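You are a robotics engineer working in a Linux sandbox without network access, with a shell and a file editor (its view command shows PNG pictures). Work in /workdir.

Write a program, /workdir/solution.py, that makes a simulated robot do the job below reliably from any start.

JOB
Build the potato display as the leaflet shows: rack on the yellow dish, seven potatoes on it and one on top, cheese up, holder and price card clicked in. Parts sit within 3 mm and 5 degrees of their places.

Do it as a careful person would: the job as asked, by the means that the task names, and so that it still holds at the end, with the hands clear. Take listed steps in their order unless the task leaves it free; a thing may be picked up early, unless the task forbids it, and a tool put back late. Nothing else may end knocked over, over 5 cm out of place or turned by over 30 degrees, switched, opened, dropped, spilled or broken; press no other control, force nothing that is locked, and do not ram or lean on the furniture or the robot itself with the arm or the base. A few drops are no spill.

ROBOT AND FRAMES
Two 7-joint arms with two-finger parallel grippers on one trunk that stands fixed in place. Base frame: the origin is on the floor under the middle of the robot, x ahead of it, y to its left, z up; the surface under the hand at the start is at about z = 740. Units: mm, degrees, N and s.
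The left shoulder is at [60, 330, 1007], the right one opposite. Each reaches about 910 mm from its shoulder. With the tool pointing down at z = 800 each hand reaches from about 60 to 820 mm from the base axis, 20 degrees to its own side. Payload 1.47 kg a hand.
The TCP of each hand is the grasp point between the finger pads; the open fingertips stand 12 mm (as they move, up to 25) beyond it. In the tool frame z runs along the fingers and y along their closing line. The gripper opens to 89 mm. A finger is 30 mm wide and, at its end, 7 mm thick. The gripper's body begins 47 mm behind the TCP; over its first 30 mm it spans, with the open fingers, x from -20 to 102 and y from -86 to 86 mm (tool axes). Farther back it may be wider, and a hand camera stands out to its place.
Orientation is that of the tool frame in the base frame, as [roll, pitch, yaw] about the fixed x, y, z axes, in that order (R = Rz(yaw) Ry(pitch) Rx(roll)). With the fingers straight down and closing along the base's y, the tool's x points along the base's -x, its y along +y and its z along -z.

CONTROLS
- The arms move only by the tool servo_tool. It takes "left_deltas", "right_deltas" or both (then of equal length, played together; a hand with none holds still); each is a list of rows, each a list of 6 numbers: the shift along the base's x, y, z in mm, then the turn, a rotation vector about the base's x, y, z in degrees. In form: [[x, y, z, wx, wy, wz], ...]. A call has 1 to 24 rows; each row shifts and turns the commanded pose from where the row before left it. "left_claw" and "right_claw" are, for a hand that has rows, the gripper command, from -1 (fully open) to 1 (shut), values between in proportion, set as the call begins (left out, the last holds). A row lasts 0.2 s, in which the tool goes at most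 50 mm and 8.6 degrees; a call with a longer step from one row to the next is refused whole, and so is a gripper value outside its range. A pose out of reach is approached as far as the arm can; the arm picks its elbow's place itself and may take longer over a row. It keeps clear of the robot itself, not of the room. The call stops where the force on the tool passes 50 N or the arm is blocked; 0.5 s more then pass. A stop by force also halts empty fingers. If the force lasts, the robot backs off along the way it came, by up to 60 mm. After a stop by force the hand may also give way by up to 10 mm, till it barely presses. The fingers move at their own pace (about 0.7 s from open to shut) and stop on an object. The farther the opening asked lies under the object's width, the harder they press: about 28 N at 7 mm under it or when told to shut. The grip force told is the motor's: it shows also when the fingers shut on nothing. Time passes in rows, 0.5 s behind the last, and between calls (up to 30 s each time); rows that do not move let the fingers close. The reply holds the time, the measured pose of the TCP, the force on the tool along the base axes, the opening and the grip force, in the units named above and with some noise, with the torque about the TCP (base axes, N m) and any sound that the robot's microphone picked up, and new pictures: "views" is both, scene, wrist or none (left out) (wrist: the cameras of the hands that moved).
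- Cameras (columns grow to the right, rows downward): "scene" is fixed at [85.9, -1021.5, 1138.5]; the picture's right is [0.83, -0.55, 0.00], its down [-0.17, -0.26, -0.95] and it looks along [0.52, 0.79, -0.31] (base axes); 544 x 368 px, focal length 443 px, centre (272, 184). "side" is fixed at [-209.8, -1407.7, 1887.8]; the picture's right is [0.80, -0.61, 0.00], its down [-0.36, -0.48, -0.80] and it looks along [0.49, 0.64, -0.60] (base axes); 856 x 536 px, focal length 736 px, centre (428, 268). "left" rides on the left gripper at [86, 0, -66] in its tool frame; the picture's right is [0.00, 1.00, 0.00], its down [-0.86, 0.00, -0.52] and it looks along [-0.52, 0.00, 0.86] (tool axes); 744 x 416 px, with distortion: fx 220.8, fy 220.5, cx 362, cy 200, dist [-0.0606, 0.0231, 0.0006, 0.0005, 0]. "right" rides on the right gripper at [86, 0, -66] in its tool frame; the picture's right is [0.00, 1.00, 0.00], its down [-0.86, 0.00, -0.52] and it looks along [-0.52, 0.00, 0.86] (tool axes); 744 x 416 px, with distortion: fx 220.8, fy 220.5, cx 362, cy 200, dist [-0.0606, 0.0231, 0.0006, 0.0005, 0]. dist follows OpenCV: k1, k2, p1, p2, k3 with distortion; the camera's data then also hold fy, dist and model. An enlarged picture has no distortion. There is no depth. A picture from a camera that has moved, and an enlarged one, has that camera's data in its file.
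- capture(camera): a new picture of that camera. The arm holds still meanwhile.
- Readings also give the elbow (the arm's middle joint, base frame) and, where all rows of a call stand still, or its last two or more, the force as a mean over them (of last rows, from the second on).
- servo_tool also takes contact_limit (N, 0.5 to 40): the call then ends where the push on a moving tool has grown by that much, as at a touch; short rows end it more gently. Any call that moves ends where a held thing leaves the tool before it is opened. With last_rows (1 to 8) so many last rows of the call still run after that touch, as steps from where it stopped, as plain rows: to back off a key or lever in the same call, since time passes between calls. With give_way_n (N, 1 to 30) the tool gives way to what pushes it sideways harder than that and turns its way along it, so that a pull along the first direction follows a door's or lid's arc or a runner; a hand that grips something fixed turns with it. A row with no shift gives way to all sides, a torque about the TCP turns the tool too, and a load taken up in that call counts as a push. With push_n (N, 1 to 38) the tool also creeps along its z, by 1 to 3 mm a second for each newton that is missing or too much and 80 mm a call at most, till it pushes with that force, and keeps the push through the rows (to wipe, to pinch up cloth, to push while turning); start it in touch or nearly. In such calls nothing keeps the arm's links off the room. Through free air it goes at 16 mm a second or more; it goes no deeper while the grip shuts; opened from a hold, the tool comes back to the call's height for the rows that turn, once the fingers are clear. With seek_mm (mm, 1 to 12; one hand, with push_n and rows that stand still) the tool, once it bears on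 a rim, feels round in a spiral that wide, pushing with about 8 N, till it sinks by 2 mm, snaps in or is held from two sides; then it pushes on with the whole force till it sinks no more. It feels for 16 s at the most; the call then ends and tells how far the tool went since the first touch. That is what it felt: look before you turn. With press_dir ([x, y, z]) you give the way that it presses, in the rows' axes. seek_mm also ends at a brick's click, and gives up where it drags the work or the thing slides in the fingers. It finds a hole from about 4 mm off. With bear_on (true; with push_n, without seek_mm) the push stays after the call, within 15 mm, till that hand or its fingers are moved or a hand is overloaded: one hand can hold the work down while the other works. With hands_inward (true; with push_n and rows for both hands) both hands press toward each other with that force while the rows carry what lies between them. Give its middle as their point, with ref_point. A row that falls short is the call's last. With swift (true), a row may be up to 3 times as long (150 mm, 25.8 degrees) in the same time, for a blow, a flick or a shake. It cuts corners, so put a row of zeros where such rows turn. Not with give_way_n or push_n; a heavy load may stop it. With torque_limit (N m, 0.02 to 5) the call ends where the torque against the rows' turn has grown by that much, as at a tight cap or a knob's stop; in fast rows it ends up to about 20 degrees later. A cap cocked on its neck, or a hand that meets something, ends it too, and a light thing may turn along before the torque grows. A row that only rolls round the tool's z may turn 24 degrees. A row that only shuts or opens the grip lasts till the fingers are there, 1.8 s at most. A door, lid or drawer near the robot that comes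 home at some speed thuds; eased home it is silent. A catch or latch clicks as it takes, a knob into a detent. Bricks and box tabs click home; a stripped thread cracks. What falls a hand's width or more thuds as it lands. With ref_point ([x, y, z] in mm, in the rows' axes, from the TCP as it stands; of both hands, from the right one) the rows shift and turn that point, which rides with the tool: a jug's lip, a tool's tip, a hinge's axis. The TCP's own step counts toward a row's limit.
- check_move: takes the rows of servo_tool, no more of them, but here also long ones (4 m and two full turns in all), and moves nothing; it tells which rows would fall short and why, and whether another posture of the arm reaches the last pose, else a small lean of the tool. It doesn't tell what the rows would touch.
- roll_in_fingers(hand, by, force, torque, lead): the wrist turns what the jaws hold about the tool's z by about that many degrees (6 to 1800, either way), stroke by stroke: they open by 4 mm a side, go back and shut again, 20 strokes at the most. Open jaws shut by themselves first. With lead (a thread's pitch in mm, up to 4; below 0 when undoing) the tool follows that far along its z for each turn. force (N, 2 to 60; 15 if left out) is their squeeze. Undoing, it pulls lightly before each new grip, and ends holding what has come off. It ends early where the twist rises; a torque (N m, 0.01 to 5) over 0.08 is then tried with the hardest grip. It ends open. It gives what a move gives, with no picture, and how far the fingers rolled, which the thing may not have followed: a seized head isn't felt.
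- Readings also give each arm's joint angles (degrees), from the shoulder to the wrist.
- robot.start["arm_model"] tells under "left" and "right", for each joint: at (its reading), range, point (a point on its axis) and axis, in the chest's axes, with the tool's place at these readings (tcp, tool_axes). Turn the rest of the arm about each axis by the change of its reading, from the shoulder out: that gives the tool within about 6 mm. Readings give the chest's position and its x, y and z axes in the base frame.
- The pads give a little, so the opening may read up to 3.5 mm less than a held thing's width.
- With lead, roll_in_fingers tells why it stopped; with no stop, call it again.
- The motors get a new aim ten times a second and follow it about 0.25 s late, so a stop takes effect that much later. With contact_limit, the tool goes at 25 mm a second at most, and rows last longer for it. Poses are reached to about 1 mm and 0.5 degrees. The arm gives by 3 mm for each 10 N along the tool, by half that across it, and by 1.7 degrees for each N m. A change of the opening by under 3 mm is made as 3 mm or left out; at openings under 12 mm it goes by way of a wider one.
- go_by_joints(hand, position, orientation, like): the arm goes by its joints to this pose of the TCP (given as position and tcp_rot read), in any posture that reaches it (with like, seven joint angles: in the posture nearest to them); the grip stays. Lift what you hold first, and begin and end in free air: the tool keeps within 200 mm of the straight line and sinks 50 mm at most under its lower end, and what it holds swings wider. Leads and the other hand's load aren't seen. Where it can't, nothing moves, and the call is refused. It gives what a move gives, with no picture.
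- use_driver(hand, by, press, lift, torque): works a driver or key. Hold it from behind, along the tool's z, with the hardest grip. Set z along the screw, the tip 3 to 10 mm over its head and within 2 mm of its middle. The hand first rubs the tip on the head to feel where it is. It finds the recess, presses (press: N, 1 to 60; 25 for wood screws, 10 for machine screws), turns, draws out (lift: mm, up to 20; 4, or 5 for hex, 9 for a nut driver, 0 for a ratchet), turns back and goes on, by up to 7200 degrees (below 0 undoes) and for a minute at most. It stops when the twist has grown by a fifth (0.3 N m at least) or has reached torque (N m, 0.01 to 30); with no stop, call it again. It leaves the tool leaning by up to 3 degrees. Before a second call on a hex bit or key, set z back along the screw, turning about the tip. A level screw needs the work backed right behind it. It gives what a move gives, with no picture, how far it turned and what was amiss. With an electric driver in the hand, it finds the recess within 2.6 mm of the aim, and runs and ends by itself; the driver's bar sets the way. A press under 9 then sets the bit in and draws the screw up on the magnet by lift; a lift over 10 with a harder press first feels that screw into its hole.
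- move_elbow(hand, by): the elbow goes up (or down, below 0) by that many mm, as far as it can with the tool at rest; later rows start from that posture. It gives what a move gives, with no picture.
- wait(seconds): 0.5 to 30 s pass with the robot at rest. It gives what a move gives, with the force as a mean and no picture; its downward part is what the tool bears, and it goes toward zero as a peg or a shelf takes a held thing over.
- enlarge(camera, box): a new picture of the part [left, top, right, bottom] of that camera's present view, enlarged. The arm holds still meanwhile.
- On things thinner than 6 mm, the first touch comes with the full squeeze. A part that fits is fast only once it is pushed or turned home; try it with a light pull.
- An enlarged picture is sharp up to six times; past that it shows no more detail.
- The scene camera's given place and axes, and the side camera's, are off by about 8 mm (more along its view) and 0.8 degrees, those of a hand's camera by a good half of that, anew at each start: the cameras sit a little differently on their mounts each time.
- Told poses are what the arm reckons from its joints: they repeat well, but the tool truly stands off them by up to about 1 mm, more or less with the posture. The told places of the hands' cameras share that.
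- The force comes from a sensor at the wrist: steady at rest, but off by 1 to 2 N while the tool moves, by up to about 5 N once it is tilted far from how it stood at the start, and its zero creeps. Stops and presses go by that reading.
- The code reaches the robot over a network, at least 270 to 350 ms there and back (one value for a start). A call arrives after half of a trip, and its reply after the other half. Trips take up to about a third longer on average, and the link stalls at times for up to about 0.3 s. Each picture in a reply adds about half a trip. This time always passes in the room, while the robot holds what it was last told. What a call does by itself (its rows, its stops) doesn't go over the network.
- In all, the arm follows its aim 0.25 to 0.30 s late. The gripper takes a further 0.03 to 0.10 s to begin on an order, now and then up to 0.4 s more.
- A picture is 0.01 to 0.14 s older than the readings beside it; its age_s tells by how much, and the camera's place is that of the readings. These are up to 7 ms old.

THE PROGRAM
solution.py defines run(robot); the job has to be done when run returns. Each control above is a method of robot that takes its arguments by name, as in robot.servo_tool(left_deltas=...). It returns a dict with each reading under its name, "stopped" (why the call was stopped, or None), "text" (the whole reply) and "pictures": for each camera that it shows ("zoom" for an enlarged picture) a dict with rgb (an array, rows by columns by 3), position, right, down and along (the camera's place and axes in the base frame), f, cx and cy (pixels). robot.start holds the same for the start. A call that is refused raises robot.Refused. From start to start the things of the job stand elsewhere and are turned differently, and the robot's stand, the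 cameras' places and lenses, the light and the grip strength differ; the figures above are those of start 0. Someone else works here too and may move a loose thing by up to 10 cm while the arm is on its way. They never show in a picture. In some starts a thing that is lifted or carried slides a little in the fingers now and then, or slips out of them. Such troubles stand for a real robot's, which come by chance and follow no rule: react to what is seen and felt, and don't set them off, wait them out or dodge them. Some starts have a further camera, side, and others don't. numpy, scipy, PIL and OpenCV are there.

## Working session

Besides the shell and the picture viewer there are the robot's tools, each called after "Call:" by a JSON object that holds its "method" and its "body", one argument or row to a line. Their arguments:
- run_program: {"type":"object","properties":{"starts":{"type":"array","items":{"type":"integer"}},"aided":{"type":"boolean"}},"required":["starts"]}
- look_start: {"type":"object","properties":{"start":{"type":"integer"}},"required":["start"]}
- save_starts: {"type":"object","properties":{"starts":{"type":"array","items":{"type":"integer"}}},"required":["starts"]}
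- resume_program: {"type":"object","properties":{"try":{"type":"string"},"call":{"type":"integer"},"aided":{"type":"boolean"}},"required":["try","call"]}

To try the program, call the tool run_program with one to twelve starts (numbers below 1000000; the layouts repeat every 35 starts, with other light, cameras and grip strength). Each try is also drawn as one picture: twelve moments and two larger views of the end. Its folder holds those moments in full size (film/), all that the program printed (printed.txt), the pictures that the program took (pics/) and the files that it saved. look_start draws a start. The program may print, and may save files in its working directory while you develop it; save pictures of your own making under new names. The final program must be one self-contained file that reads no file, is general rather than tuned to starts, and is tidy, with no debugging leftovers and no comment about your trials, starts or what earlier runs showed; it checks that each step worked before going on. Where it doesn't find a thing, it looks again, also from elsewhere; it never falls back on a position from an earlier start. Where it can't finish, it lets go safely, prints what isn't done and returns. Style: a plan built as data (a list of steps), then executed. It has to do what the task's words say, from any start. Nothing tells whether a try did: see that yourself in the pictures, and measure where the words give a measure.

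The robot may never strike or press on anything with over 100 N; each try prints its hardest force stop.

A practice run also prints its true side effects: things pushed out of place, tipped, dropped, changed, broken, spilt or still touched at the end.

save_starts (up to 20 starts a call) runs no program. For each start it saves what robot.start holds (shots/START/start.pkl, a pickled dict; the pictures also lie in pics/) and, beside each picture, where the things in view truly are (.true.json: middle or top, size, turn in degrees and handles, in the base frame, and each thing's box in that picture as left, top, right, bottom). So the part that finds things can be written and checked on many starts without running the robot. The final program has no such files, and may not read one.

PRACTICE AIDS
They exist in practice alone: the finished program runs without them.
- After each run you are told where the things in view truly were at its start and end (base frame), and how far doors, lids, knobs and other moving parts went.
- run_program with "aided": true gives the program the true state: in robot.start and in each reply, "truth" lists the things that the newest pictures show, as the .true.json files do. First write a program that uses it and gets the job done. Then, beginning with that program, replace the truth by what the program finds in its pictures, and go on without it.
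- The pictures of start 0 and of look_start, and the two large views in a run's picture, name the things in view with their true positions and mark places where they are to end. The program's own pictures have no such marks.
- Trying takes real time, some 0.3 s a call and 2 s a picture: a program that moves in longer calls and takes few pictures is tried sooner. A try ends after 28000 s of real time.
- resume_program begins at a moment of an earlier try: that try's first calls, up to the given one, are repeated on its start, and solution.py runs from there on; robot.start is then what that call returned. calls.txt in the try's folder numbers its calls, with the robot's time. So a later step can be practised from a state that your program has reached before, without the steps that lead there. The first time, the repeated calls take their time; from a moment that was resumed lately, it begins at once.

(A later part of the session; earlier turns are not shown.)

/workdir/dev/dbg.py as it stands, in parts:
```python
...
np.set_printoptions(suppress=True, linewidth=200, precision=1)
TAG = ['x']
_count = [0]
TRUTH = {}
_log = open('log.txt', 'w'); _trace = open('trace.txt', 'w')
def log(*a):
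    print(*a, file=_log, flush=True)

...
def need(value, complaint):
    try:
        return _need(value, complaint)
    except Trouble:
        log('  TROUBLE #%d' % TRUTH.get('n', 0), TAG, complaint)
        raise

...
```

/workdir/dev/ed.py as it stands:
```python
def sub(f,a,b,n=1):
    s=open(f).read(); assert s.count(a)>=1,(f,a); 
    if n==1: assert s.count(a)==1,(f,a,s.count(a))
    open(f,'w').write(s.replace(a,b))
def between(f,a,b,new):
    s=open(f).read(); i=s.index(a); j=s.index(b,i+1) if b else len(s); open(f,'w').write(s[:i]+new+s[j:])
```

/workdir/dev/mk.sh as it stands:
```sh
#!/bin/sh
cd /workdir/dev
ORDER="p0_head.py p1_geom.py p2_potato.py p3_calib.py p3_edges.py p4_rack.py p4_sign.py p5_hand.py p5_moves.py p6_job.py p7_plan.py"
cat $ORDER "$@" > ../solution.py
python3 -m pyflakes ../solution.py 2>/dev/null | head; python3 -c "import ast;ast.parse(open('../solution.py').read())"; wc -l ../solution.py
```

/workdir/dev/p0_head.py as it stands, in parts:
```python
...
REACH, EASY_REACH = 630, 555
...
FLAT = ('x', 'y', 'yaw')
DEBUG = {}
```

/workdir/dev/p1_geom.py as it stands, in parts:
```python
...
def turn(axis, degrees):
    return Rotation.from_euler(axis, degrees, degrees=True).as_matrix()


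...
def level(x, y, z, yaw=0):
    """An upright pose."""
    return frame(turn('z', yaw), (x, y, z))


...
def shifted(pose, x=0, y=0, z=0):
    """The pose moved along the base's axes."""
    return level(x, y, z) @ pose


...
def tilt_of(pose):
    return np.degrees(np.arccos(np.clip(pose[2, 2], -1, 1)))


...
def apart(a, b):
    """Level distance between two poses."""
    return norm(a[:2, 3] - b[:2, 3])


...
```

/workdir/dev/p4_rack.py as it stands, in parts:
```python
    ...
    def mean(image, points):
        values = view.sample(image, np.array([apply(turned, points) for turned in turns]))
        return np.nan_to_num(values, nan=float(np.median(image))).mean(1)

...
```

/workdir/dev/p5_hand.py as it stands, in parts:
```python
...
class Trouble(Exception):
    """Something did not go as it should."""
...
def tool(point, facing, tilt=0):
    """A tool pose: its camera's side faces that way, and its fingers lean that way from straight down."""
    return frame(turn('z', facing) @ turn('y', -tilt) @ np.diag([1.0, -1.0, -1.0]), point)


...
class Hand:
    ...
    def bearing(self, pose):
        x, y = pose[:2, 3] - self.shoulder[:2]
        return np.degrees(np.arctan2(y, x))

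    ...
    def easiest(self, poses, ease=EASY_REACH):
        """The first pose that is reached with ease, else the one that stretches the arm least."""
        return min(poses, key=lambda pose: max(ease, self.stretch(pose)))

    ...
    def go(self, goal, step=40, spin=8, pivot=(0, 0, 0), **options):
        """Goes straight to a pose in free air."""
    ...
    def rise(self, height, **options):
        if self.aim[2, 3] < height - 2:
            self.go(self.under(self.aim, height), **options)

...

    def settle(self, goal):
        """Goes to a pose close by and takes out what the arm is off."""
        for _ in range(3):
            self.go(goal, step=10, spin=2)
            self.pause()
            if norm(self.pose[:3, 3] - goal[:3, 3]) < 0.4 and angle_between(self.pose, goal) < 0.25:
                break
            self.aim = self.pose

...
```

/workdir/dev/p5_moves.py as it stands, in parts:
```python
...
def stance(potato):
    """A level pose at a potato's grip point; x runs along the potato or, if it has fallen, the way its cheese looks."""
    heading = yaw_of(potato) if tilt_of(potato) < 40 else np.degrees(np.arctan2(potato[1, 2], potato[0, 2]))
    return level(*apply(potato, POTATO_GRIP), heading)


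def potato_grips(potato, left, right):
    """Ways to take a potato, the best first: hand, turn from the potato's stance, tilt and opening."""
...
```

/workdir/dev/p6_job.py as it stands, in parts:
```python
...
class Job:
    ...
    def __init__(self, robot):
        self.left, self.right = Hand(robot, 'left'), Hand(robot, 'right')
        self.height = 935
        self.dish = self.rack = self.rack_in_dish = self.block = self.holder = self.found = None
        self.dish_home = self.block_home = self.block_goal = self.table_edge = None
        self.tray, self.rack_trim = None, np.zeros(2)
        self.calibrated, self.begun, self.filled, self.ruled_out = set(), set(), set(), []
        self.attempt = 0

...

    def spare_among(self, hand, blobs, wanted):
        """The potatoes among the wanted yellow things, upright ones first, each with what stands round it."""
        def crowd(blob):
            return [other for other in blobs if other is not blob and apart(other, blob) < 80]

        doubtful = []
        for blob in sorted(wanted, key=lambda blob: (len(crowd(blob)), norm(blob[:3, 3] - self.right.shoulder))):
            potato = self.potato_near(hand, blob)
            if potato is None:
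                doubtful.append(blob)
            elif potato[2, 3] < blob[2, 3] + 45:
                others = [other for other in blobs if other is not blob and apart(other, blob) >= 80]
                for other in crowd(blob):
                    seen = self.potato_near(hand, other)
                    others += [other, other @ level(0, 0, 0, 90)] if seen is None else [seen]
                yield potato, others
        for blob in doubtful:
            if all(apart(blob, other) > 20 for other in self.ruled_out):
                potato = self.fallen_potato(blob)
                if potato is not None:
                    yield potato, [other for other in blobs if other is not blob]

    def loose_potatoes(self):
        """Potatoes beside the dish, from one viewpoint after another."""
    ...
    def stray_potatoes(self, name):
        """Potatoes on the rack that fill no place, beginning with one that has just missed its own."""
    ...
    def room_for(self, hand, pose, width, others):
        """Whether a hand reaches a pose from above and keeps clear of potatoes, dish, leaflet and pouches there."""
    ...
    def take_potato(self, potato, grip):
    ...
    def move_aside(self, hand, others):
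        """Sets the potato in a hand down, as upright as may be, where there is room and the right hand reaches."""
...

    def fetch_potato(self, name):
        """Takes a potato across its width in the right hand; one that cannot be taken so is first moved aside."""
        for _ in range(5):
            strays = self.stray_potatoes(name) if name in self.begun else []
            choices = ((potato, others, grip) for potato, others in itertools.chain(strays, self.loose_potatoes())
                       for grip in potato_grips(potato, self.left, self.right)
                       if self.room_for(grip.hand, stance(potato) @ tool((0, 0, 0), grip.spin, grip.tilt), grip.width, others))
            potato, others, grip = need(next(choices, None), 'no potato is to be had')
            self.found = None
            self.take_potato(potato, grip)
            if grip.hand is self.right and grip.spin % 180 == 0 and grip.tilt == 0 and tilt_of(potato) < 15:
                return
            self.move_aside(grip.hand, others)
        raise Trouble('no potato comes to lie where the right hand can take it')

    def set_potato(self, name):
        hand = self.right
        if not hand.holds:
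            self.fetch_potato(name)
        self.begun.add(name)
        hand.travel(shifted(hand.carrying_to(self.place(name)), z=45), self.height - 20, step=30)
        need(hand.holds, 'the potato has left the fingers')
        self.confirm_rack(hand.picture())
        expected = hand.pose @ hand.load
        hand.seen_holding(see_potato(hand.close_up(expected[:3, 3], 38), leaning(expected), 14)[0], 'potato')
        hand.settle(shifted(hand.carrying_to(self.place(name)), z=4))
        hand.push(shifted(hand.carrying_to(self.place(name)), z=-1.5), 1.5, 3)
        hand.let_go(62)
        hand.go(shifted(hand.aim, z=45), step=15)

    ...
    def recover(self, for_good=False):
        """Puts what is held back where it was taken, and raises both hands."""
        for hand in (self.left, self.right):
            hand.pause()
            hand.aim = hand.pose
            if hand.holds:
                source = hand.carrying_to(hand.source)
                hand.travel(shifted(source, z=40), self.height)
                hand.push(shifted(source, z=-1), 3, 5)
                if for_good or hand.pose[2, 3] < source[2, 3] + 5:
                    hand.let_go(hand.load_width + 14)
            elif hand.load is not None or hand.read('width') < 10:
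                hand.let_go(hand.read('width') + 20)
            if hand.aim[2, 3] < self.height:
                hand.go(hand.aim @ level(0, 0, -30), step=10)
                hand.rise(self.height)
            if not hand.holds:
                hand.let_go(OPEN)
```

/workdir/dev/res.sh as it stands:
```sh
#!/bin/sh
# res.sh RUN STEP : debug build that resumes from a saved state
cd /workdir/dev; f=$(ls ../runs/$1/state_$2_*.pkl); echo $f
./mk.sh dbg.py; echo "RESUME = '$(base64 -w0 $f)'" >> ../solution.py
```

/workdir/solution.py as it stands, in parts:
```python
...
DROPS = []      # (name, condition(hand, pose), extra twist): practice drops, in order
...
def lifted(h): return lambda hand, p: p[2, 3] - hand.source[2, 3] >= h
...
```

```bash
cd /workdir; cat dev/p1_geom.py dev/p2_potato.py dev/p3_calib.py dev/p3_edges.py
```

```text
# ---------------------------------------------------------------- geometry

def turn(axis, degrees):
    return Rotation.from_euler(axis, degrees, degrees=True).as_matrix()


def frame(axes=np.eye(3), origin=(0, 0, 0)):
    pose = np.eye(4)
    pose[:3, :3], pose[:3, 3] = axes, origin
    return pose


def level(x, y, z, yaw=0):
    """An upright pose."""
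    return frame(turn('z', yaw), (x, y, z))


def twist(values):
    """The pose given by three shifts and a rotation vector."""
    return frame(Rotation.from_rotvec(values[3:], degrees=True).as_matrix(), values[:3])


def shifted(pose, x=0, y=0, z=0):
    """The pose moved along the base's axes."""
    return level(x, y, z) @ pose


def apply(pose, points):
    return np.asarray(points, float) @ pose[:3, :3].T + pose[:3, 3]


def wrap(angle, period=360):
    return (angle + period / 2) % period - period / 2


def yaw_of(pose):
    return np.degrees(np.arctan2(pose[1, 0] - pose[0, 1], pose[0, 0] + pose[1, 1]))


def tilt_of(pose):
    return np.degrees(np.arccos(np.clip(pose[2, 2], -1, 1)))


def upright(pose, z=None):
    return level(pose[0, 3], pose[1, 3], pose[2, 3] if z is None else z, yaw_of(pose))


def apart(a, b):
    """Level distance between two poses."""
    return norm(a[:2, 3] - b[:2, 3])


def angle_between(a, b):
    return np.degrees(Rotation.from_matrix(a[:3, :3].T @ b[:3, :3]).magnitude())


def line(start, end, count):
    return np.linspace(start, end, count)


class View:
    """A picture and the place of its camera."""

    def __init__(self, picture, mount=np.eye(4)):
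        self.rgb = np.asarray(picture['rgb'])[..., :3].astype(np.float32)
        axes = np.array([picture['right'], picture['down'], picture['along']], float).T
        self.told = frame(Rotation.from_matrix(axes).as_matrix(), picture['position'])
        self.pose = self.told @ mount
        self.focal = np.array([picture['f'], picture.get('fy') or picture['f']], float)
        self.centre = np.array([picture['cx'], picture['cy']], float) - 0.5
        self.lens = np.zeros(5) if picture.get('dist') is None else np.array(picture['dist'], float)

    def project(self, points, camera=None):
        local = apply(inv(self.pose if camera is None else camera), points)
        depth = np.maximum(local[..., 2], 1e-3)
        x, y = np.clip(local[..., 0] / depth, -9, 9), np.clip(local[..., 1] / depth, -9, 9)
        k1, k2, p1, p2, k3 = self.lens
        r2 = x * x + y * y
        gain = 1 + r2 * (k1 + r2 * (k2 + r2 * k3))
        bent = [x * gain + 2 * p1 * x * y + p2 * (r2 + 2 * x * x), y * gain + p1 * (r2 + 2 * y * y) + 2 * p2 * x * y]
        return np.stack(bent, -1) * self.focal + self.centre

    def rays(self, pixels):
        plain = ((np.asarray(pixels, float) - self.centre) / self.focal).reshape(-1, 1, 2)
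        plain = cv2.undistortPointsIter(plain, np.eye(3), self.lens, None, None, (3, 30, 1e-8))
        return np.c_[plain.reshape(-1, 2), np.ones(len(plain))] @ self.pose[:3, :3].T

    def on_plane(self, pixels, plane):
        """Where the pixels lie on the x-y plane of a pose, in that pose's axes."""
        eye, rays = apply(inv(plane), self.pose[:3, 3]), self.rays(pixels) @ plane[:3, :3]
        return eye[:2] - rays[:, :2] * eye[2] / rays[:, 2:]

    def scale(self, point):
        """Pixels to the millimetre at a point."""
        return self.focal[0] / max(apply(inv(self.pose), point)[2], 20)

    def sample(self, image, points):
        """The image's values at a 2-D array of points; NaN outside the picture."""
        pixels = np.clip(self.project(points), -9, 9999).astype(np.float32)
        return cv2.remap(image.astype(np.float32), pixels, None, cv2.INTER_LINEAR, borderValue=(np.nan,) * 4)

    def plan(self, image, plane, half, step):
        """The image redrawn on a plane: rows along its x, columns along its y."""
        x, y = (np.arange(-h, h + step / 2, step) for h in half)
        grid = np.stack([*np.meshgrid(x, y, indexing='ij'), np.zeros((len(x), len(y)))], -1)
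        return self.sample(image, apply(plane, grid))


# ---------------------------------------------------------------- seeing potatoes

def find_specks(view, scale):
    """Pixel positions of the dark green specks on cheese."""
    image = cv2.GaussianBlur(view.rgb, (0, 0), max(0.6, 0.16 * scale)) + 4
    size = max(int(4.5 * scale) | 1, 5)
    disc = cv2.getStructuringElement(cv2.MORPH_ELLIPSE, (size, size))
    red, green = (cv2.morphologyEx(image[..., k], cv2.MORPH_CLOSE, disc) for k in (0, 1))
    blue = cv2.blur(image[..., 2], (size, size))
    dark = 1 - image[..., 0] / red
    mask = (dark > 0.24) & (image[..., 1] / image[..., 0] > 0.9 * green / red) & (blue < 0.72 * red) & (red > 45)
    count, labels, stats, _ = cv2.connectedComponentsWithStats(mask.astype(np.uint8))
    label, weight = labels[mask], dark[mask] - 0.15
    total = np.bincount(label, weight, count) + 1e-9
    centres = np.c_[np.bincount(label, weight * columns, count), np.bincount(label, weight * rows, count)]
    area = stats[:, cv2.CC_STAT_AREA] / scale ** 2
    return (centres / total[:, None])[(area > 0.25) & (area < 20) & (total > 1e-6)]


def vote_shift(view, pixels, guess, radius):
    """The shift in the guess's plane that puts most of the pattern on specks, and its votes."""
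    shifts = (view.on_plane(pixels, guess)[:, None] - SPECKS[:, :2]).reshape(-1, 2)
    bins = 2 * int(radius) + 1
    votes = np.histogram2d(*shifts.T, bins=bins, range=[(-bins / 2, bins / 2)] * 2)[0]
    votes = cv2.GaussianBlur(votes, (0, 0), 0.8, borderType=cv2.BORDER_CONSTANT)
    x, y = np.unravel_index(votes.argmax(), votes.shape)
    return votes.max(), guess @ level(x - bins // 2, y - bins // 2, 0)


def match_specks(view, pixels, pose, scale):
    """Refines a potato's pose; returns it with the pattern's points and the pixels matched to them."""
    tree = cKDTree(pixels)
    for gate in (2.5, 1.8, 1.2, 0.8, 0.5, 0.4):
        distance, nearest = tree.query(view.project(apply(pose, SPECKS)))
        points, seen = SPECKS[distance < gate * scale], pixels[nearest[distance < gate * scale]]
        if len(points) < 8:
            break

        def misfit(change):
            error = (view.project(apply(pose @ twist(change), points)) - seen).ravel() / scale
            return np.r_[error, change * 0.02]

        pose = pose @ twist(least_squares(misfit, np.zeros(6), loss='cauchy', f_scale=gate / 3, max_nfev=8).x)
    return pose, points, seen


def see_potato(view, guesses, radius):
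    """The pose of the potato near one of the guesses (or None), and the matches that it rests on."""
    scale = view.scale(guesses[0][:3, 3])
    pixels = find_specks(view, scale)
    if len(pixels) >= 14:
        ranked = sorted((vote_shift(view, pixels, guess, radius) for guess in guesses), key=lambda v: -v[0])
        best = None
        for _, start in ranked[:8]:
            found = match_specks(view, pixels, start, scale)
            if best is None or len(found[1]) > len(best[1]):
                best = found
            if len(best[1]) >= 26:
                break
        if len(best[1]) >= 17:
            return best
    return None, None, None


def any_way_round(pose):
    return [pose @ level(0, 0, 0, yaw) for yaw in range(0, 360, 4)]


def on_its_side(blob, facing):
    """Guesses for a fallen potato whose cheese looks about that way."""
    return [level(*blob[:2, 3], blob[2, 3] - 20, facing + yaw) @ twist([0, 0, 0, 0, 74, 0]) @ level(0, 0, 20, spin)
            for yaw in (0, -15, 15, -30, 30) for spin in range(0, 360, 5)]


def leaning(pose):
    """Guesses for a potato that may have turned a little in the fingers."""
    return [pose @ twist([0, 0, 0, roll, pitch, yaw])
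            for pitch in (0, -6, 6, -12, 12, -18, 18) for yaw in (0, -5, 5, -10, 10) for roll in (0, -8, 8)]


def spot_potatoes(view, height):
    """Rough poses of yellow blobs of a potato's size whose tops lie at that height."""
    red, green, blue = np.moveaxis(view.rgb, -1, 0)
    yellow = np.clip((np.min([red, 1.3 * green, 2 * red - green], 0) - blue) / (red + 60), 0, 0.25)
    radius = np.hypot(*stencil_axes(56, 4))
    plan = cv2.GaussianBlur(np.nan_to_num(table_map(view, yellow, height, 4)), (0, 0), 0.8)
    cores = cv2.morphologyEx(plan, cv2.MORPH_OPEN, (radius < 17).astype(np.uint8))
    score = stand_out(cores, radius < 22, (radius > 42) & (radius < 56))
    return [level(*table_point(row, column, 4), height) for value, row, column in peaks(score, 60, 13) if value > 0.04]


def find_tray(blobs):
    """The middle of the three rows of potatoes among yellow things, or None."""
    if len(blobs) < 6:
        return None
    middles = np.array([blob[:3, 3] - (x, y, 0) for blob in blobs for x in (-97, 0, 97) for y in (-84, 0, 84)])
    votes = norm(middles[:, None] - middles, axis=-1) < 22
    best = votes[votes.sum(1).argmax()]
    return level(*middles[best].mean(0)) if best.sum() >= 6 else None


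def solve_mount(sightings, potato):
    """The camera's offset on its mount and the potato's pose that agree with all sightings, and the misfit left."""
    def misfit(change):
        mount, pose = twist(change[:6]), potato @ twist(change[6:])
        errors = [(view.project(apply(pose, points), view.told @ mount) - seen) / view.scale(potato[:3, 3])
                  for view, points, seen in sightings]
        return np.r_[np.concatenate(errors).ravel(), change[:3] * 0.05, change[3:6] * 0.5]

    fit = least_squares(misfit, np.zeros(12))
    return twist(fit.x[:6]), potato @ twist(fit.x[6:]), np.sqrt(np.mean(fit.fun ** 2))


# ---------------------------------------------------------------- fitting outlines to pictures

def outline(segments, spacing):
    """Points along straight segments, each with the direction of its segment."""
    rows = []
    for start, end in np.array(segments, float):
        count = max(1, round(norm(end - start) / spacing))
        rows += [[*(start + (end - start) * (k + 0.5) / count), *(end - start) / norm(end - start)] for k in range(count)]
    return np.array(rows)


def loop(corners):
    return list(zip(corners, np.roll(corners, -1, 0)))


def wire_response(profiles):
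    """High where a profile crosses something thin, be it lighter or darker than its ground."""
    ground = np.median(profiles, 1, keepdims=True)
    return gaussian_filter1d(norm(profiles - ground, axis=-1), 2.5, axis=1)


def whiteness(rgb):
    return rgb[..., 2]


def lightness(rgb):
    return 100 * np.log(rgb[..., 2] + 20)


def woodiness(rgb):
    return 200 * (rgb[..., 0] - rgb[..., 2]) / (rgb[..., 0] + rgb[..., 2] + 30)


def greyness(rgb):
    return -woodiness(rgb)


def blackness(rgb):
    return -60 * np.log(np.maximum(rgb.max(-1), 42))


def trace(view, pose, model, response, reach):
    """Looks across each point of a model for its line; returns those that are found, with pixel and normal."""
    points, along = apply(pose, model[:, :3]), model[:, 3:6] @ pose[:3, :3].T
    across = np.cross(points - view.pose[:3, 3], along)
    across /= norm(across, axis=1, keepdims=True)
    step = max(0.25, reach / 16)
    offsets = np.arange(-16, 17) * step
    strip = points[:, None] + offsets[:, None] * across[:, None]
    profiles = np.mean([view.sample(view.rgb, strip + slide * along[:, None]) for slide in (-2, -1, 0, 1, 2)], 0)
    inside = np.isfinite(profiles).all((1, 2))
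    strength = response(np.nan_to_num(profiles))
    best = (strength * np.exp(-0.5 * (offsets / reach) ** 2))[:, 1:-1].argmax(1) + 1
    before, peak, after = (strength[np.arange(len(best)), best + k] for k in (-1, 0, 1))
    offset = offsets[best] + step * np.clip((before - after) / np.minimum(2 * (before + after - 2 * peak), -1e-6), -1, 1)
    found = inside & (peak > 5) & (np.abs(offset) < 1.1 * reach)
    pixels = view.project(points + offset[:, None] * across)
    tangent = view.project(points + offset[:, None] * across + along) - pixels
    normal = tangent[:, ::-1] * (1, -1) / (norm(tangent, axis=1, keepdims=True) + 1e-9)
    size = np.abs(((view.project(points + across) - view.project(points)) * normal).sum(1)) + 1e-9
    return model[found, :3], pixels[found], (normal / size[:, None])[found], inside.sum()


def fit_outline(looks, pose, reaches, free):
    """Fits a pose to looks (a view, a model and a response each); returns it with the share of the models that agrees."""
    free, share = [AXES.index(axis) for axis in free], 0
    for reach in reaches:
        traces = [(view, *trace(view, pose, model, response, reach)) for view, model, response in looks]

        def moved(change):
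            values = np.zeros(6)
            values[free] = change
            return pose @ twist(values)

        def misfit(change):
            trial = moved(change)
            return np.concatenate([((view.project(apply(trial, points)) - pixels) * normal).sum(1)
                                   for view, points, pixels, normal, _ in traces] + [change * 0.05])

        fit = least_squares(misfit, np.zeros(len(free)), loss='cauchy', f_scale=reach / 4, max_nfev=12)
        pose = moved(fit.x)
        share = (np.abs(fit.fun[:-len(free)]) < 0.7).sum() / max(20, sum(t[-1] for t in traces))
    return pose, share


def drop_of(quality):
    return lambda profiles: -4 * gaussian_filter1d(quality(profiles), 1.5, axis=1, order=1)


def see_outline(looks, guesses, free, gap=2, least=0.5):
    """The pose near one of the guesses at which each look's quality drops across its model's outline, or None."""
    score = 0
    for view, model, quality in looks:
        points = np.array([apply(guess, model[:, :3]) for guess in guesses])
        across = np.cross(points - view.pose[:3, 3], np.array([model[:, 3:] @ guess[:3, :3].T for guess in guesses]))
        across *= gap / norm(across, axis=-1, keepdims=True)
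        image = cv2.GaussianBlur(quality(view.rgb), (0, 0), max(0.6, 0.5 * gap * view.scale(points[0].mean(0))))
        score += np.nansum(np.clip(view.sample(image, points - across) - view.sample(image, points + across), -25, 25), 1)
    looks = [(view, model, drop_of(quality)) for view, model, quality in looks]
    start = guesses[score.argmax()]
    pose, share = fit_outline(looks, start, (2 * gap, max(gap, 2), 2, 2), free)
    DEBUG['share'] = share
    return pose if share > least and apart(pose, start) < 6 * gap else None


def nearby(pose, **ranges):
    """Poses round one, in steps along or about its own axes; each range is a span and a step."""
    steps = [np.arange(-span, span + 1e-6, step) for span, step in (ranges.get(axis, (0, 1)) for axis in AXES)]
    return [pose @ twist(values) for values in itertools.product(*steps)]


def peaks(score, count, gap):
    """The highest cells of a map, no two closer than the gap."""
    score, found = np.nan_to_num(score, nan=-np.inf), []
    rows, columns = np.indices(score.shape)
    for _ in range(count):
        row, column = np.unravel_index(score.argmax(), score.shape)
        found.append((score[row, column], row, column))
        score[np.hypot(rows - row, columns - column) < gap] = -np.inf
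    return found


def stand_out(image, inner, outer):
    """How far an image's mean under one stencil exceeds its mean under another, for each place."""
    known = np.isfinite(image).astype(np.float32)
    means = []
    for stencil in (inner, outer):
        stencil = stencil.astype(np.float32) / stencil.sum()
        total, cover = (cv2.filter2D(layer, -1, stencil, borderType=cv2.BORDER_CONSTANT)
                        for layer in (np.nan_to_num(image), known))
        means.append(np.where(cover > 0.5, total / np.maximum(cover, 0.5), np.nan))
    return means[0] - means[1]


def stencil_axes(radius, step, yaw=0):
    x, y = np.mgrid[-(radius // step):radius // step + 1, -(radius // step):radius // step + 1] * step
    cos, sin = np.cos(np.radians(yaw)), np.sin(np.radians(yaw))
    return x * cos + y * sin, y * cos - x * sin


def table_map(view, image, height, step):
    """An image redrawn on a level plane over the work table."""
    return view.plan(image, level(*TABLE_MIDDLE, height), TABLE_HALF, step)


def table_point(row, column, step):
    return np.array(TABLE_MIDDLE) - TABLE_HALF + step * np.array([row, column])
```

```bash
cd /workdir; cat dev/p4_rack.py dev/p4_sign.py; cat dev/rep.py; cat dev/ed.py
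```

```text
# ---------------------------------------------------------------- seeing the dish and the rack

def dish_model():
    angle = np.radians(np.arange(0, 360, 3.0))
    radius = DISH_HALF / (np.abs(np.cos(angle)) ** SQUARENESS + np.abs(np.sin(angle)) ** SQUARENESS) ** (1 / SQUARENESS)
    return outline(loop(np.c_[radius * np.cos(angle), radius * np.sin(angle), 0 * angle]), 50)


def rack_model():
    """The middle of each piece of wire between two crossings, the frame's straight parts included."""
    wires, cells = (np.arange(20) - 9.5) * PITCH, (np.arange(19) - 9) * PITCH
    pieces = [(a, b) for a in wires for b in cells if abs(a) + abs(b) < 17.4 * PITCH]
    return np.array([(a, b, 0.8 * (abs(a) < 110), 0, 1, 0) for a, b in pieces]
                    + [(b, a, -0.8 * (abs(a) < 110), 1, 0, 0) for a, b in pieces])


DISH, RACK = dish_model(), rack_model()
RACK_REAR = RACK[(RACK[:, 1] > 75) & (np.abs(RACK[:, 0]) > 28)]


def beyond_rim(dish, points):
    """About how far outside the dish's rim each point lies."""
    local = np.abs(apply(inv(dish), points)[..., :2])
    return (local ** SQUARENESS).sum(-1) ** (1 / SQUARENESS) - DISH_HALF


def spot_dish(view):
    """Rough poses of large white things in a wide picture, likeliest first."""
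    radius = np.hypot(*stencil_axes(200, 8))
    score = stand_out(table_map(view, whiteness(view.rgb), RIM_Z, 8), radius < 125, (radius > 160) & (radius < 200))
    return [level(*table_point(row, column, 8), RIM_Z, -90) for value, row, column in peaks(score, 3, 20) if value > 15]


def see_dish(view, guess):
    """The pose of the dish's rim near a guess, its y axis pointing away from the robot, or None."""
    guesses = nearby(guess, x=(24, 8), y=(24, 8), yaw=(40, 10))
    pose = see_outline([(view, DISH, whiteness)], guesses, ('x', 'y', 'z', 'yaw'), gap=4, least=0.45)
    if pose is None or abs(pose[2, 3] - RIM_Z) > 6:
        return None
    return level(*pose[:3, 3], yaw_of(guess) + wrap(yaw_of(pose) - yaw_of(guess), 90))


def dish_still_at(view, dish):
    """Whether the stretch of rim that shows beside a rack held over it lies where it did."""
    eye = eye_in(view, dish)
    arc = DISH[(DISH[:, 0] * np.sign(eye[0]) > 127) & (DISH[:, 1] * np.sign(eye[1]) > -40), :3]
    inside, outside = (view.sample(whiteness(view.rgb), apply(dish, arc[:, None] * parts[:, None]))
                       for parts in (np.linspace(0.96, 0.99, 6), np.linspace(1.035, 1.1, 8)))
    return np.mean(inside.max(1) > 1.1 * outside.max(1)) > 0.6


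def wiriness(view, point):
    """High on thin grey things; NaN on and beside black and coloured things."""
    scale = view.scale(point)
    image = cv2.GaussianBlur(view.rgb, (0, 0), max(0.6, 0.45 * scale))
    ground = cv2.medianBlur(np.clip(image, 0, 255).astype(np.uint8), max(5, int(7 * scale) | 1)).astype(np.float32)
    detail = cv2.GaussianBlur(norm(image - ground, axis=-1), (0, 0), max(0.5, 0.5 * scale))
    plain = (ground.max(-1) > 45) & (ground.min(-1) > 0.55 * ground.max(-1))
    plain = cv2.erode(plain.astype(np.uint8), np.ones((5, 5)))
    return np.where(plain, np.tanh(detail / (6 + 0.06 * ground.mean(-1))), np.nan)


def spot_rack(view, height):
    """Rough poses of wiry squares at a height, likeliest first; at the table's height white things don't count."""
    wires = table_map(view, np.nan_to_num(wiriness(view, (*TABLE_MIDDLE, height))), height, 2)
    grey = cv2.GaussianBlur(table_map(view, view.rgb.mean(-1), height, 2), (5, 5), 2)
    white = (grey > 1.25 * np.nanmedian(grey)) & (height < RIM_Z)
    wires = cv2.GaussianBlur(wires * ~white, (3, 3), 2)[::3, ::3]
    scores = []
    for yaw in range(0, 90, 6):
        side = np.abs(stencil_axes(204, 6, yaw)).max(0)
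        scores.append(np.nan_to_num(stand_out(wires, side < 118, (side > 126) & (side < 146)), nan=-1))
    return [level(*table_point(row, column, 6), height, 6 * np.argmax(scores, 0)[row, column])
            for value, row, column in peaks(np.max(scores, 0), 3, 25) if value > 0.05]


def grid_contrast(view, wires, poses, model):
    """For each pose and piece of wire, how much more wiry the picture is on it than beside it."""
    gaps = model[:, :3] + PITCH / 2 * model[:, [4, 3, 5]] * np.sign(model[:, :3])
    on, off = (view.sample(wires, np.array([apply(pose, points) for pose in poses])) for points in (model[:, :3], gaps))
    return on - off


def see_rack(view, guesses, free=AXES, count_cells=True, model=RACK):
    """The pose of the rack near one of the guesses, or None."""
    wires = wiriness(view, guesses[0][:3, 3])
    pose = guesses[np.nansum(grid_contrast(view, wires, guesses, model[::3]), 1).argmax()]
    visible = model[np.isfinite(view.sample(wires, apply(pose, model[None, :, :3]))[0])]
    if len(visible) < 30:
        return None
    pose = fit_outline([(view, visible, wire_response)], pose, (4, 3), free)[0]
    if count_cells:
        poses = [pose @ level(x * PITCH, y * PITCH, 0) for x in (0, -1, 1) for y in (0, -1, 1)]
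        contrast = grid_contrast(view, wires, poses, RACK)
        usual = np.nansum(contrast[0]) / max(1, np.isfinite(contrast[0]).sum())
        pose = poses[np.nansum(contrast - 0.5 * usual, 1).argmax()]
    pose, share = fit_outline([(view, visible, wire_response)], pose, (3, 2), free)
    DEBUG['share'] = share
    return pose if share > 0.4 else None


def rack_way_round(view, pose):
    """Of the rack's four quarter turns the one that has the socket and the sharp corner where they are seen."""
    wires = np.nan_to_num(wiriness(view, pose[:3, 3]))
    grey = cv2.GaussianBlur(view.rgb.mean(-1), (0, 0), 0.7)
    corner = np.r_[line((-117.5, -117.5, 0), (-117.5, -112, 0), 5), line((-117.5, -117.5, 0), (-112, -117.5, 0), 5)]
    mouth = SOCKET + line((-4, 0, -2), (4, 0, -2), 5)
    lips = np.r_[mouth + (0, 4.3, 2), mouth + (0, -4.3, 2)]
    darkest, lightest = cv2.erode(grey, np.ones((3, 3))), cv2.dilate(grey, np.ones((3, 3)))
    turns = [pose @ level(0, 0, 0, yaw) for yaw in (0, 90, 180, 270)]

    def mean(image, points):
        values = view.sample(image, np.array([apply(turned, points) for turned in turns]))
        return np.nan_to_num(values, nan=float(np.median(image))).mean(1)

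    cues = np.array([mean(wires, corner), 1.5 * (1 - mean(darkest, mouth) / mean(lightest, lips))])
    score = cues.sum(0)
    DEBUG['cues'] = cues
    return turns[score.argmax()] if score.max() - np.sort(score)[-2] > 0.25 else None


def see_lying_rack(view, guess):
    pose = see_rack(view, nearby(guess, x=(18, 2), y=(18, 2), yaw=(6, 1.5)), free=FLAT)
    return None if pose is None else rack_way_round(view, pose)


# ---------------------------------------------------------------- seeing the block, the holder and the card

def silhouette(box, eye, spacing=4):
    """The outline of a box (lowest and highest corner) as seen from a point; the box lies on the same side all round."""
    box, edges = np.array(box, float), []
    for axis, side in itertools.product(range(3), (0, 1)):
        if (eye[axis] - box[side, axis]) * (2 * side - 1) > 0:
            corners = [np.roll((side, u, v), axis) for u, v in ((0, 0), (1, 0), (1, 1), (0, 1))][::2 * side - 1]
            edges += loop(np.array([box[corner, range(3)] for corner in corners]))
    pairs = [(tuple(a), tuple(b)) for a, b in edges]
    return outline([(a, b) for a, b in pairs if (b, a) not in pairs], spacing)


def hidden(points, box, eye):
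    """Which points lie behind a box as seen from a point."""
    with np.errstate(divide='ignore'):
        cuts = (np.array(box, float)[:, None] - eye) / (points[:, :3] - eye)
    enter, leave = cuts.min(0).max(1), cuts.max(0).min(1)
    return (enter < leave) & (enter < 1)


def eye_in(view, pose):
    return apply(inv(pose), view.pose[:3, 3])


def block_model(view, pose):
    return silhouette(BLOCK, eye_in(view, pose), 6)


def bar_model(view, pose, lowest=0):
    edges = silhouette(BAR, eye_in(view, pose), 2)
    return edges[edges[:, 2] >= lowest]


def tip_model(view, pose):
    edges = silhouette(STEM, eye_in(view, pose), 1)
    return edges[edges[:, 2] < 4]


def holder_model(view, pose, lowest):
    """The bar's outline, and that of the stem above a height, which runs the other way as the stem is the lighter."""
    eye = eye_in(view, pose)
    bar, stem = silhouette(BAR, eye), silhouette(STEM, eye, 3)
    stem = stem[(stem[:, 2] >= lowest) & (stem[:, 2] < STEM[1][2] - 2) & ~hidden(stem, BAR, eye)]
    return np.r_[bar * (1, 1, 1, -1, -1, -1), stem]


def card_model(view, pose, lowest):
    edges = silhouette(CARD, eye_in(view, pose), 3)
    return edges[edges[:, 2] >= lowest]


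def spot_block(view):
    """Rough poses of wooden bars of the block's size, likeliest first."""
    wood, yaws = np.clip(table_map(view, woodiness(view.rgb), BLOCK_Z - 8, 4), 0, 70), range(-174, 1, 6)
    scores = []
    for yaw in yaws:
        x, y = np.abs(stencil_axes(160, 4, yaw))
        inner = (x < 110) & (y < 18)
        scores.append(np.nan_to_num(stand_out(wood, inner, (x < 150) & (y < 56) & ((x > 124) | (y > 36))), nan=-1))
    return [level(*table_point(row, column, 4), BLOCK_Z, yaws[np.argmax(scores, 0)[row, column]])
            for value, row, column in peaks(np.max(scores, 0), 3, 30) if value > 12]


def see_block(view, guess):
    guesses = nearby(guess, x=(28, 4), y=(28, 4), yaw=(12, 3))
    return see_outline([(view, block_model(view, guess), woodiness)], guesses, FLAT, gap=3, least=0.4)


def see_standing(view, guess, model):
    """The pose of the holder or the card as it stands in the block, or None."""
    guesses = nearby(guess, x=(6, 1.5), y=(6, 1.5), yaw=(8, 4))
    return see_outline([(view, model(view, guess, 26), lightness)], guesses, FLAT)
import sys,glob,re,os
# short report of runs: rep.py 015
for d in sorted(glob.glob('/workdir/runs/%s_*'%sys.argv[1]),key=lambda d:int(d.split('start')[-1])):
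    if not os.path.exists(d+'/log.txt'): print(d,'no log'); continue
    L=open(d+'/log.txt').read().split('\n')
    offs=[eval(re.search(r'\[.*\]',l).group()) for l in L if 'OFF' in l and 'True' in l]
    print('==',os.path.basename(d),'acts',sum(l.startswith('ACT') for l in L),'worst off %.1f mm %.1f deg'%(max([(o[0]**2+o[1]**2)**.5 for o in offs]+[0]),max([max(map(abs,o[3:])) for o in offs]+[0])),L[-2][:40])
    n=0
    for l in L:
        m=re.search(r'in hand \w+ (\[.*\])',l)
        big=m and (max(map(abs,eval(m.group(1))[:3]))>3.5 or max(map(abs,eval(m.group(1))[3:]))>3)
        odd='GRIP' in l and not re.search(r'\((0|180), (0|20), 65\)',l)
        if 'TROUBLE' in l or ('OFF' in l and 'False' in l) or big or odd or ('!' in l and 'snap' not in l) or 'Error' in l:
            n+=1
            if n<=int(sys.argv[2]) if len(sys.argv)>2 else n<=10: print('  ',re.sub(r"'x', ",'',l.strip())[:190])
def sub(f,a,b,n=1):
    s=open(f).read(); assert s.count(a)>=1,(f,a); 
    if n==1: assert s.count(a)==1,(f,a,s.count(a))
    open(f,'w').write(s.replace(a,b))
def between(f,a,b,new):
    s=open(f).read(); i=s.index(a); j=s.index(b,i+1) if b else len(s); open(f,'w').write(s[:i]+new+s[j:])
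```

```bash
cd /workdir/dev; cat > /tmp/e.py <<'EOF'
from ed import *
sub('p0_head.py', "DEBUG = {}\n", "")
sub('p3_edges.py', "    DEBUG['share'] = share\n", "")
sub('p4_rack.py', "    DEBUG['share'] = share\n", "")
sub('p4_rack.py', """    cues = np.array([mean(wires, corner), 1.5 * (1 - mean(darkest, mouth) / mean(lightest, lips))])
    score = cues.sum(0)
    DEBUG['cues'] = cues
""", """    score = mean(wires, corner) + 1.5 * (1 - mean(darkest, mouth) / mean(lightest, lips))
""")
sub('dbg.py', "TAG = ['x']\n", """TAG = ['x']
DEBUG = {}
_fo = fit_outline
def fit_outline(*a):
    r = _fo(*a); DEBUG['share'] = r[1]; return r
""")
sub('p5_hand.py', '''    def settle(self, goal):''', '''    def withdraw(self, height):
        """Draws back along the fingers and up to a height, coming in toward the shoulder where reach asks for it."""
        inward = turn('z', self.bearing(self.aim)) @ (-1, 0, 0)
        back = self.aim @ level(0, 0, -30 if self.aim[2, 3] < height else 0)
        for pose in (back, shifted(back, z=max(0, height - back[2, 3]))):
            self.go(self.easiest([shifted(pose, *way * inward) for way in range(0, 150, 5)], REACH), step=15)

    def settle(self, goal):''')
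sub('p6_job.py', '''            if hand.aim[2, 3] < self.height:
                hand.go(hand.aim @ level(0, 0, -30), step=10)
                hand.rise(self.height)
''', '''            hand.withdraw(self.height)
''')
sub('p6_job.py', "self.calibrated, self.begun, self.filled, self.ruled_out = set(), set(), set(), []", """self.calibrated, self.begun, self.filled = set(), set(), set()
        self.ruled_out, self.missed = [], []""")
sub('p6_job.py', '''        doubtful = []
        for blob in sorted(wanted, key=lambda blob: (len(crowd(blob)), norm(blob[:3, 3] - self.right.shoulder))):
''', '''        def trouble(blob):
            return self.misses(blob), len(crowd(blob)), norm(blob[:3, 3] - self.right.shoulder)

        doubtful = []
        for blob in sorted(wanted, key=trouble):
''')
sub('p6_job.py', '''    def spare_among(self, hand, blobs, wanted):''', '''    def misses(self, pose):
        """How often the fingers have failed to take a potato there."""
        return sum(apart(pose, other) < 25 for other in self.missed)

    def spare_among(self, hand, blobs, wanted):''')
between('p6_job.py', '    def fetch_potato(self, name):', '    def set_potato(self, name):', '''    def grips_for(self, potato, others):
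        """The grips that there is room for, less those that have failed twice."""
        grips = [grip for grip in potato_grips(potato, self.left, self.right)
                 if self.room_for(grip.hand, stance(potato) @ tool((0, 0, 0), grip.spin, grip.tilt), grip.width, others)]
        return grips[self.misses(potato) // 2:]

    def fetch_potato(self, name):
        """Takes a potato across its width in the right hand; one that cannot be taken so is first moved aside."""
        for _ in range(5):
            strays = self.stray_potatoes(name) if name in self.begun else []
            choices = ((potato, others, grip) for potato, others in itertools.chain(strays, self.loose_potatoes())
                       for grip in self.grips_for(potato, others))
            potato, others, grip = need(next(choices, None), 'no potato is to be had')
            self.found = None
            self.missed.append(potato)
            self.take_potato(potato, grip)
            self.missed.pop()
            if grip.hand is self.right and grip.spin % 180 == 0 and grip.tilt == 0 and tilt_of(potato) < 15:
                return
            self.move_aside(grip.hand, others)
        raise Trouble('no potato comes to lie where the right hand can take it')

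''')
EOF
PYTHONPATH=. python3 /tmp/e.py; grep -n DEBUG p*.py; ./mk.sh dbg.py; sed -n 1,40p ../runs/021_start53/log.txt | cut -c1-200 | grep -n -E "DROP|GRIP"; ls ../runs/018_start53 | head -50 | tr '\n' ' '
```

```text
1828 ../solution.py
3:    GRIP (450.7 -76.0 783.8 yaw -177.8 tilt 0.1) right (180, 0, 65)
5:  DROP potato (450.5 -74.2 830.3 yaw -177.7 tilt 11.1)
29:    GRIP (646.6 -78.4 784.5 yaw 3.2 tilt 0.2) left (0, 20, 65)
35:    GRIP (549.2 -77.3 784.0 yaw 179.1 tilt 0.0) right (180, 0, 65)
001_calibrate_lw.json 001_calibrate_lw.png 002_calibrate_lz.json 002_calibrate_lz.png 003_calibrate_lz.json 003_calibrate_lz.png 004_calibrate_lz.json 004_calibrate_lz.png 005_calibrate_lz.json 005_calibrate_lz.png 006_calibrate_lz.json 006_calibrate_lz.png 007_calibrate_lz.json 007_calibrate_lz.png 008_calibrate_lw.json 008_calibrate_lw.png 009_calibrate_lz.json 009_calibrate_lz.png 010_calibrate_rz.json 010_calibrate_rz.png 011_calibrate_rz.json 011_calibrate_rz.png 012_calibrate_rz.json 012_calibrate_rz.png 013_calibrate_rz.json 013_calibrate_rz.png 014_calibrate_rz.json 014_calibrate_rz.png 015_finddish_rw.json 015_finddish_rw.png 016_finddish_rz.json 016_finddish_rz.png 017_findrackontable_rw.json 017_findrackontable_rw.png 018_findrackontable_rz.json 018_findrackontable_rz.png 019_setrack_rw.json 019_setrack_rw.png 020_setrack_rw.json 020_setrack_rw.png 021_setrack_rw.json 021_setrack_rw.png 022_finddish_rz.json 022_finddish_rz.png 023_findblock_rw.json 023_findblock_rw.png 024_findblock_rz.json 024_findblock_rz.png 025_takeholder_rw.json 025_takeholder_rw.png 
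```

```bash
cd /workdir/runs/021_start53; ls | grep -v -E "^[0-9]{3}_" | tr '\n' ' '; tail -3 solution.py 2>/dev/null | cut -c1-400; sed -n 1,3p calls.txt | cut -c1-150; grep -n -E "^(336|337|338|339) " calls.txt | cut -c1-150; wc -l calls.txt
```

```text
calls.txt film film.png log.txt pics printed.txt solution.py state_05_call0.pkl state_06_call160.pkl state_07_call244.pkl state_08_call337.pkl trace.txt RESUME = 'gASVqx0AAAAAAABLBX2UKIwGaGVpZ2h0lE2nA4wEZGlzaJSMFm51bXB5Ll9jb3JlLm11bHRpYXJyYXmUjAxfcmVjb25zdHJ1Y3SUk5SMBW51bXB5lIwHbmRhcnJheZSTlEsAhZRDAWKUh5RSlChLAUsESwSGlGgGjAVkdHlwZZSTlIwCZjiUiYiHlFKUKEsDjAE8lE5OTkr/////Sv////9LAHSUYolDgBB3Hk0ada2/5mBaKW7y7z8AAAAAAAAAADvL8k4coYJA5mBaKW7y778Qdx5NGnWtvwAAAAAAAACAv3awNnpBcsAAAAAAAAAAgAAAAAAAAAAA////////7z/8LdMpkFaJQAAAAAAAAAAAAAAAAAAAAAAAAAAAAAAAAAAAAA
EXTRA = dict(rack_trim=np.zeros(2)); KEEP = 14
DROPS += [('potato', once(k, lifted(h)), [0, 0, 0, a, b, 0]) for k, (h, a, b) in enumerate([(40, 10, 5), (70, -15, 10), (90, 5, -20), (60, 25, 0), (100, -10, -10), (50, 0, 25), (80, 20, 20)])]
1 5.5 s servo_tool
2 9.9 s go_by_joints
3 15.6 s servo_tool
336:336 520.8 s enlarge
337:337 522.3 s servo_tool
338:338 523.4 s servo_tool
339:339 524.5 s servo_tool
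563 calls.txt
```

```bash
cd /workdir/dev; ./res.sh 021_start53 08; cat >> ../solution.py <<'EOF'
EXTRA = dict(missed=[]); KEEP = 14
DROPS += [('potato', lifted(60), [0, 0, 0, 25, 0, 0])]
EOF
sed -n 457,461p ../runs/021_start53/calls.txt
```

```text
../runs/021_start53/state_08_call337.pkl
1828 ../solution.py
457 690.1 s enlarge
458 691.5 s servo_tool
459 691.8 s enlarge
460 694.4 s servo_tool
461 696.6 s servo_tool
```

Call:
{"method": "resume_program", "body": {
  "try": "021_start53",
  "call": 459,
  "aided": true
}}

```text
start 53: the program ran to its end; ended at 1502 s after 523 calls; force stops 0; side effects: none; picture: runs/022_start53/film.png
truly, at the start (base frame, mm): square yellow dish middle [597.0, -293.0, 776.0], turned 177.0 degrees; potato rack middle [592.0, -632.0, 765.0], turned 46.0 degrees; cheese potato middle [452.0, -73.0, 764.0], turned -178.0 degrees; cheese potato middle [453.0, 13.0, 764.0], turned 175.0 degrees; cheese potato middle [452.0, 96.0, 764.0], turned 0.0 degrees; cheese potato middle [550.0, -74.0, 764.0], turned 179.0 degrees; cheese potato middle [549.0, 8.0, 764.0], turned -5.0 degrees; cheese potato middle [552.0, 98.0, 764.0], turned -176.0 degrees; cheese potato middle [646.0, -79.0, 764.0], turned 3.0 degrees; cheese potato middle [649.0, 10.0, 764.0], turned 177.0 degrees; card holder middle [839.0, -455.0, 811.0], turned -104.0 degrees; cheese potato price card middle [813.0, -567.0, 781.0], turned -104.0 degrees; dark baking tray middle [550.0, 10.0, 746.0], turned -91.0 degrees; uncapped kale pouch middle [557.0, 300.0, 806.0], turned -87.0 degrees; uncapped kale pouch middle [627.0, 300.0, 806.0], turned -92.0 degrees; uncapped kale pouch middle [697.0, 300.0, 806.0], turned -89.0 degrees
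truly, at the end (base frame, mm): square yellow dish middle [597.0, -293.0, 776.0], turned 177.0 degrees; potato rack middle [597.0, -293.0, 820.0], turned -94.0 degrees; cheese potato middle [523.0, -336.0, 835.0], turned -94.0 degrees; cheese potato middle [529.0, -239.0, 835.0], turned -94.0 degrees; cheese potato middle [669.0, -248.0, 835.0], turned -94.0 degrees; cheese potato middle [662.0, -343.0, 835.0], turned -94.0 degrees; cheese potato middle [591.0, -369.0, 835.0], turned -93.0 degrees; cheese potato middle [595.0, -292.0, 835.0], turned -94.0 degrees; cheese potato middle [595.0, -292.0, 874.0], turned -94.0 degrees; cheese potato middle [601.0, -215.0, 835.0], turned -93.0 degrees; card holder middle [705.0, -299.0, 881.0], turned -93.0 degrees; cheese potato price card middle [705.0, -299.0, 969.0], turned -93.0 degrees; slotted block middle [775.0, -489.0, 754.0], turned -121.0 degrees; dark baking tray middle [550.0, 10.0, 746.0], turned -91.0 degrees; leaflet middle [902.0, -130.0, 873.0], turned -90.0 degrees
middle potato on the rack: the right hand was stopped
The potato display is built.
```

```bash
cd /workdir/dev; python3 rep.py 022 30; ./mk.sh dbg.py
```

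```text
== 022_start53 acts 8 worst off 1.7 mm 0.7 deg real 387 s
   GRIP (560.6 132.0 781.8 yaw -162.3 tilt 41.5) right (0, 10, 86)
   TROUBLE #26 ['setpotato', 'fetchpotato', 'moveaside'] the right hand was stopped
   GRIP (545.0 132.3 781.0 yaw -173.3 tilt 41.6) right (0, 10, 86)
   GRIP (662.2 64.3 772.6 yaw 146.0 tilt 72.6) right (0, 10, 86)
   GRIP (555.0 -49.9 781.0 yaw 77.0 tilt 42.3) right (0, -10, 86)
   GRIP (462.9 -18.9 773.2 yaw 149.2 tilt 73.4) right (0, -10, 86)
1828 ../solution.py
```

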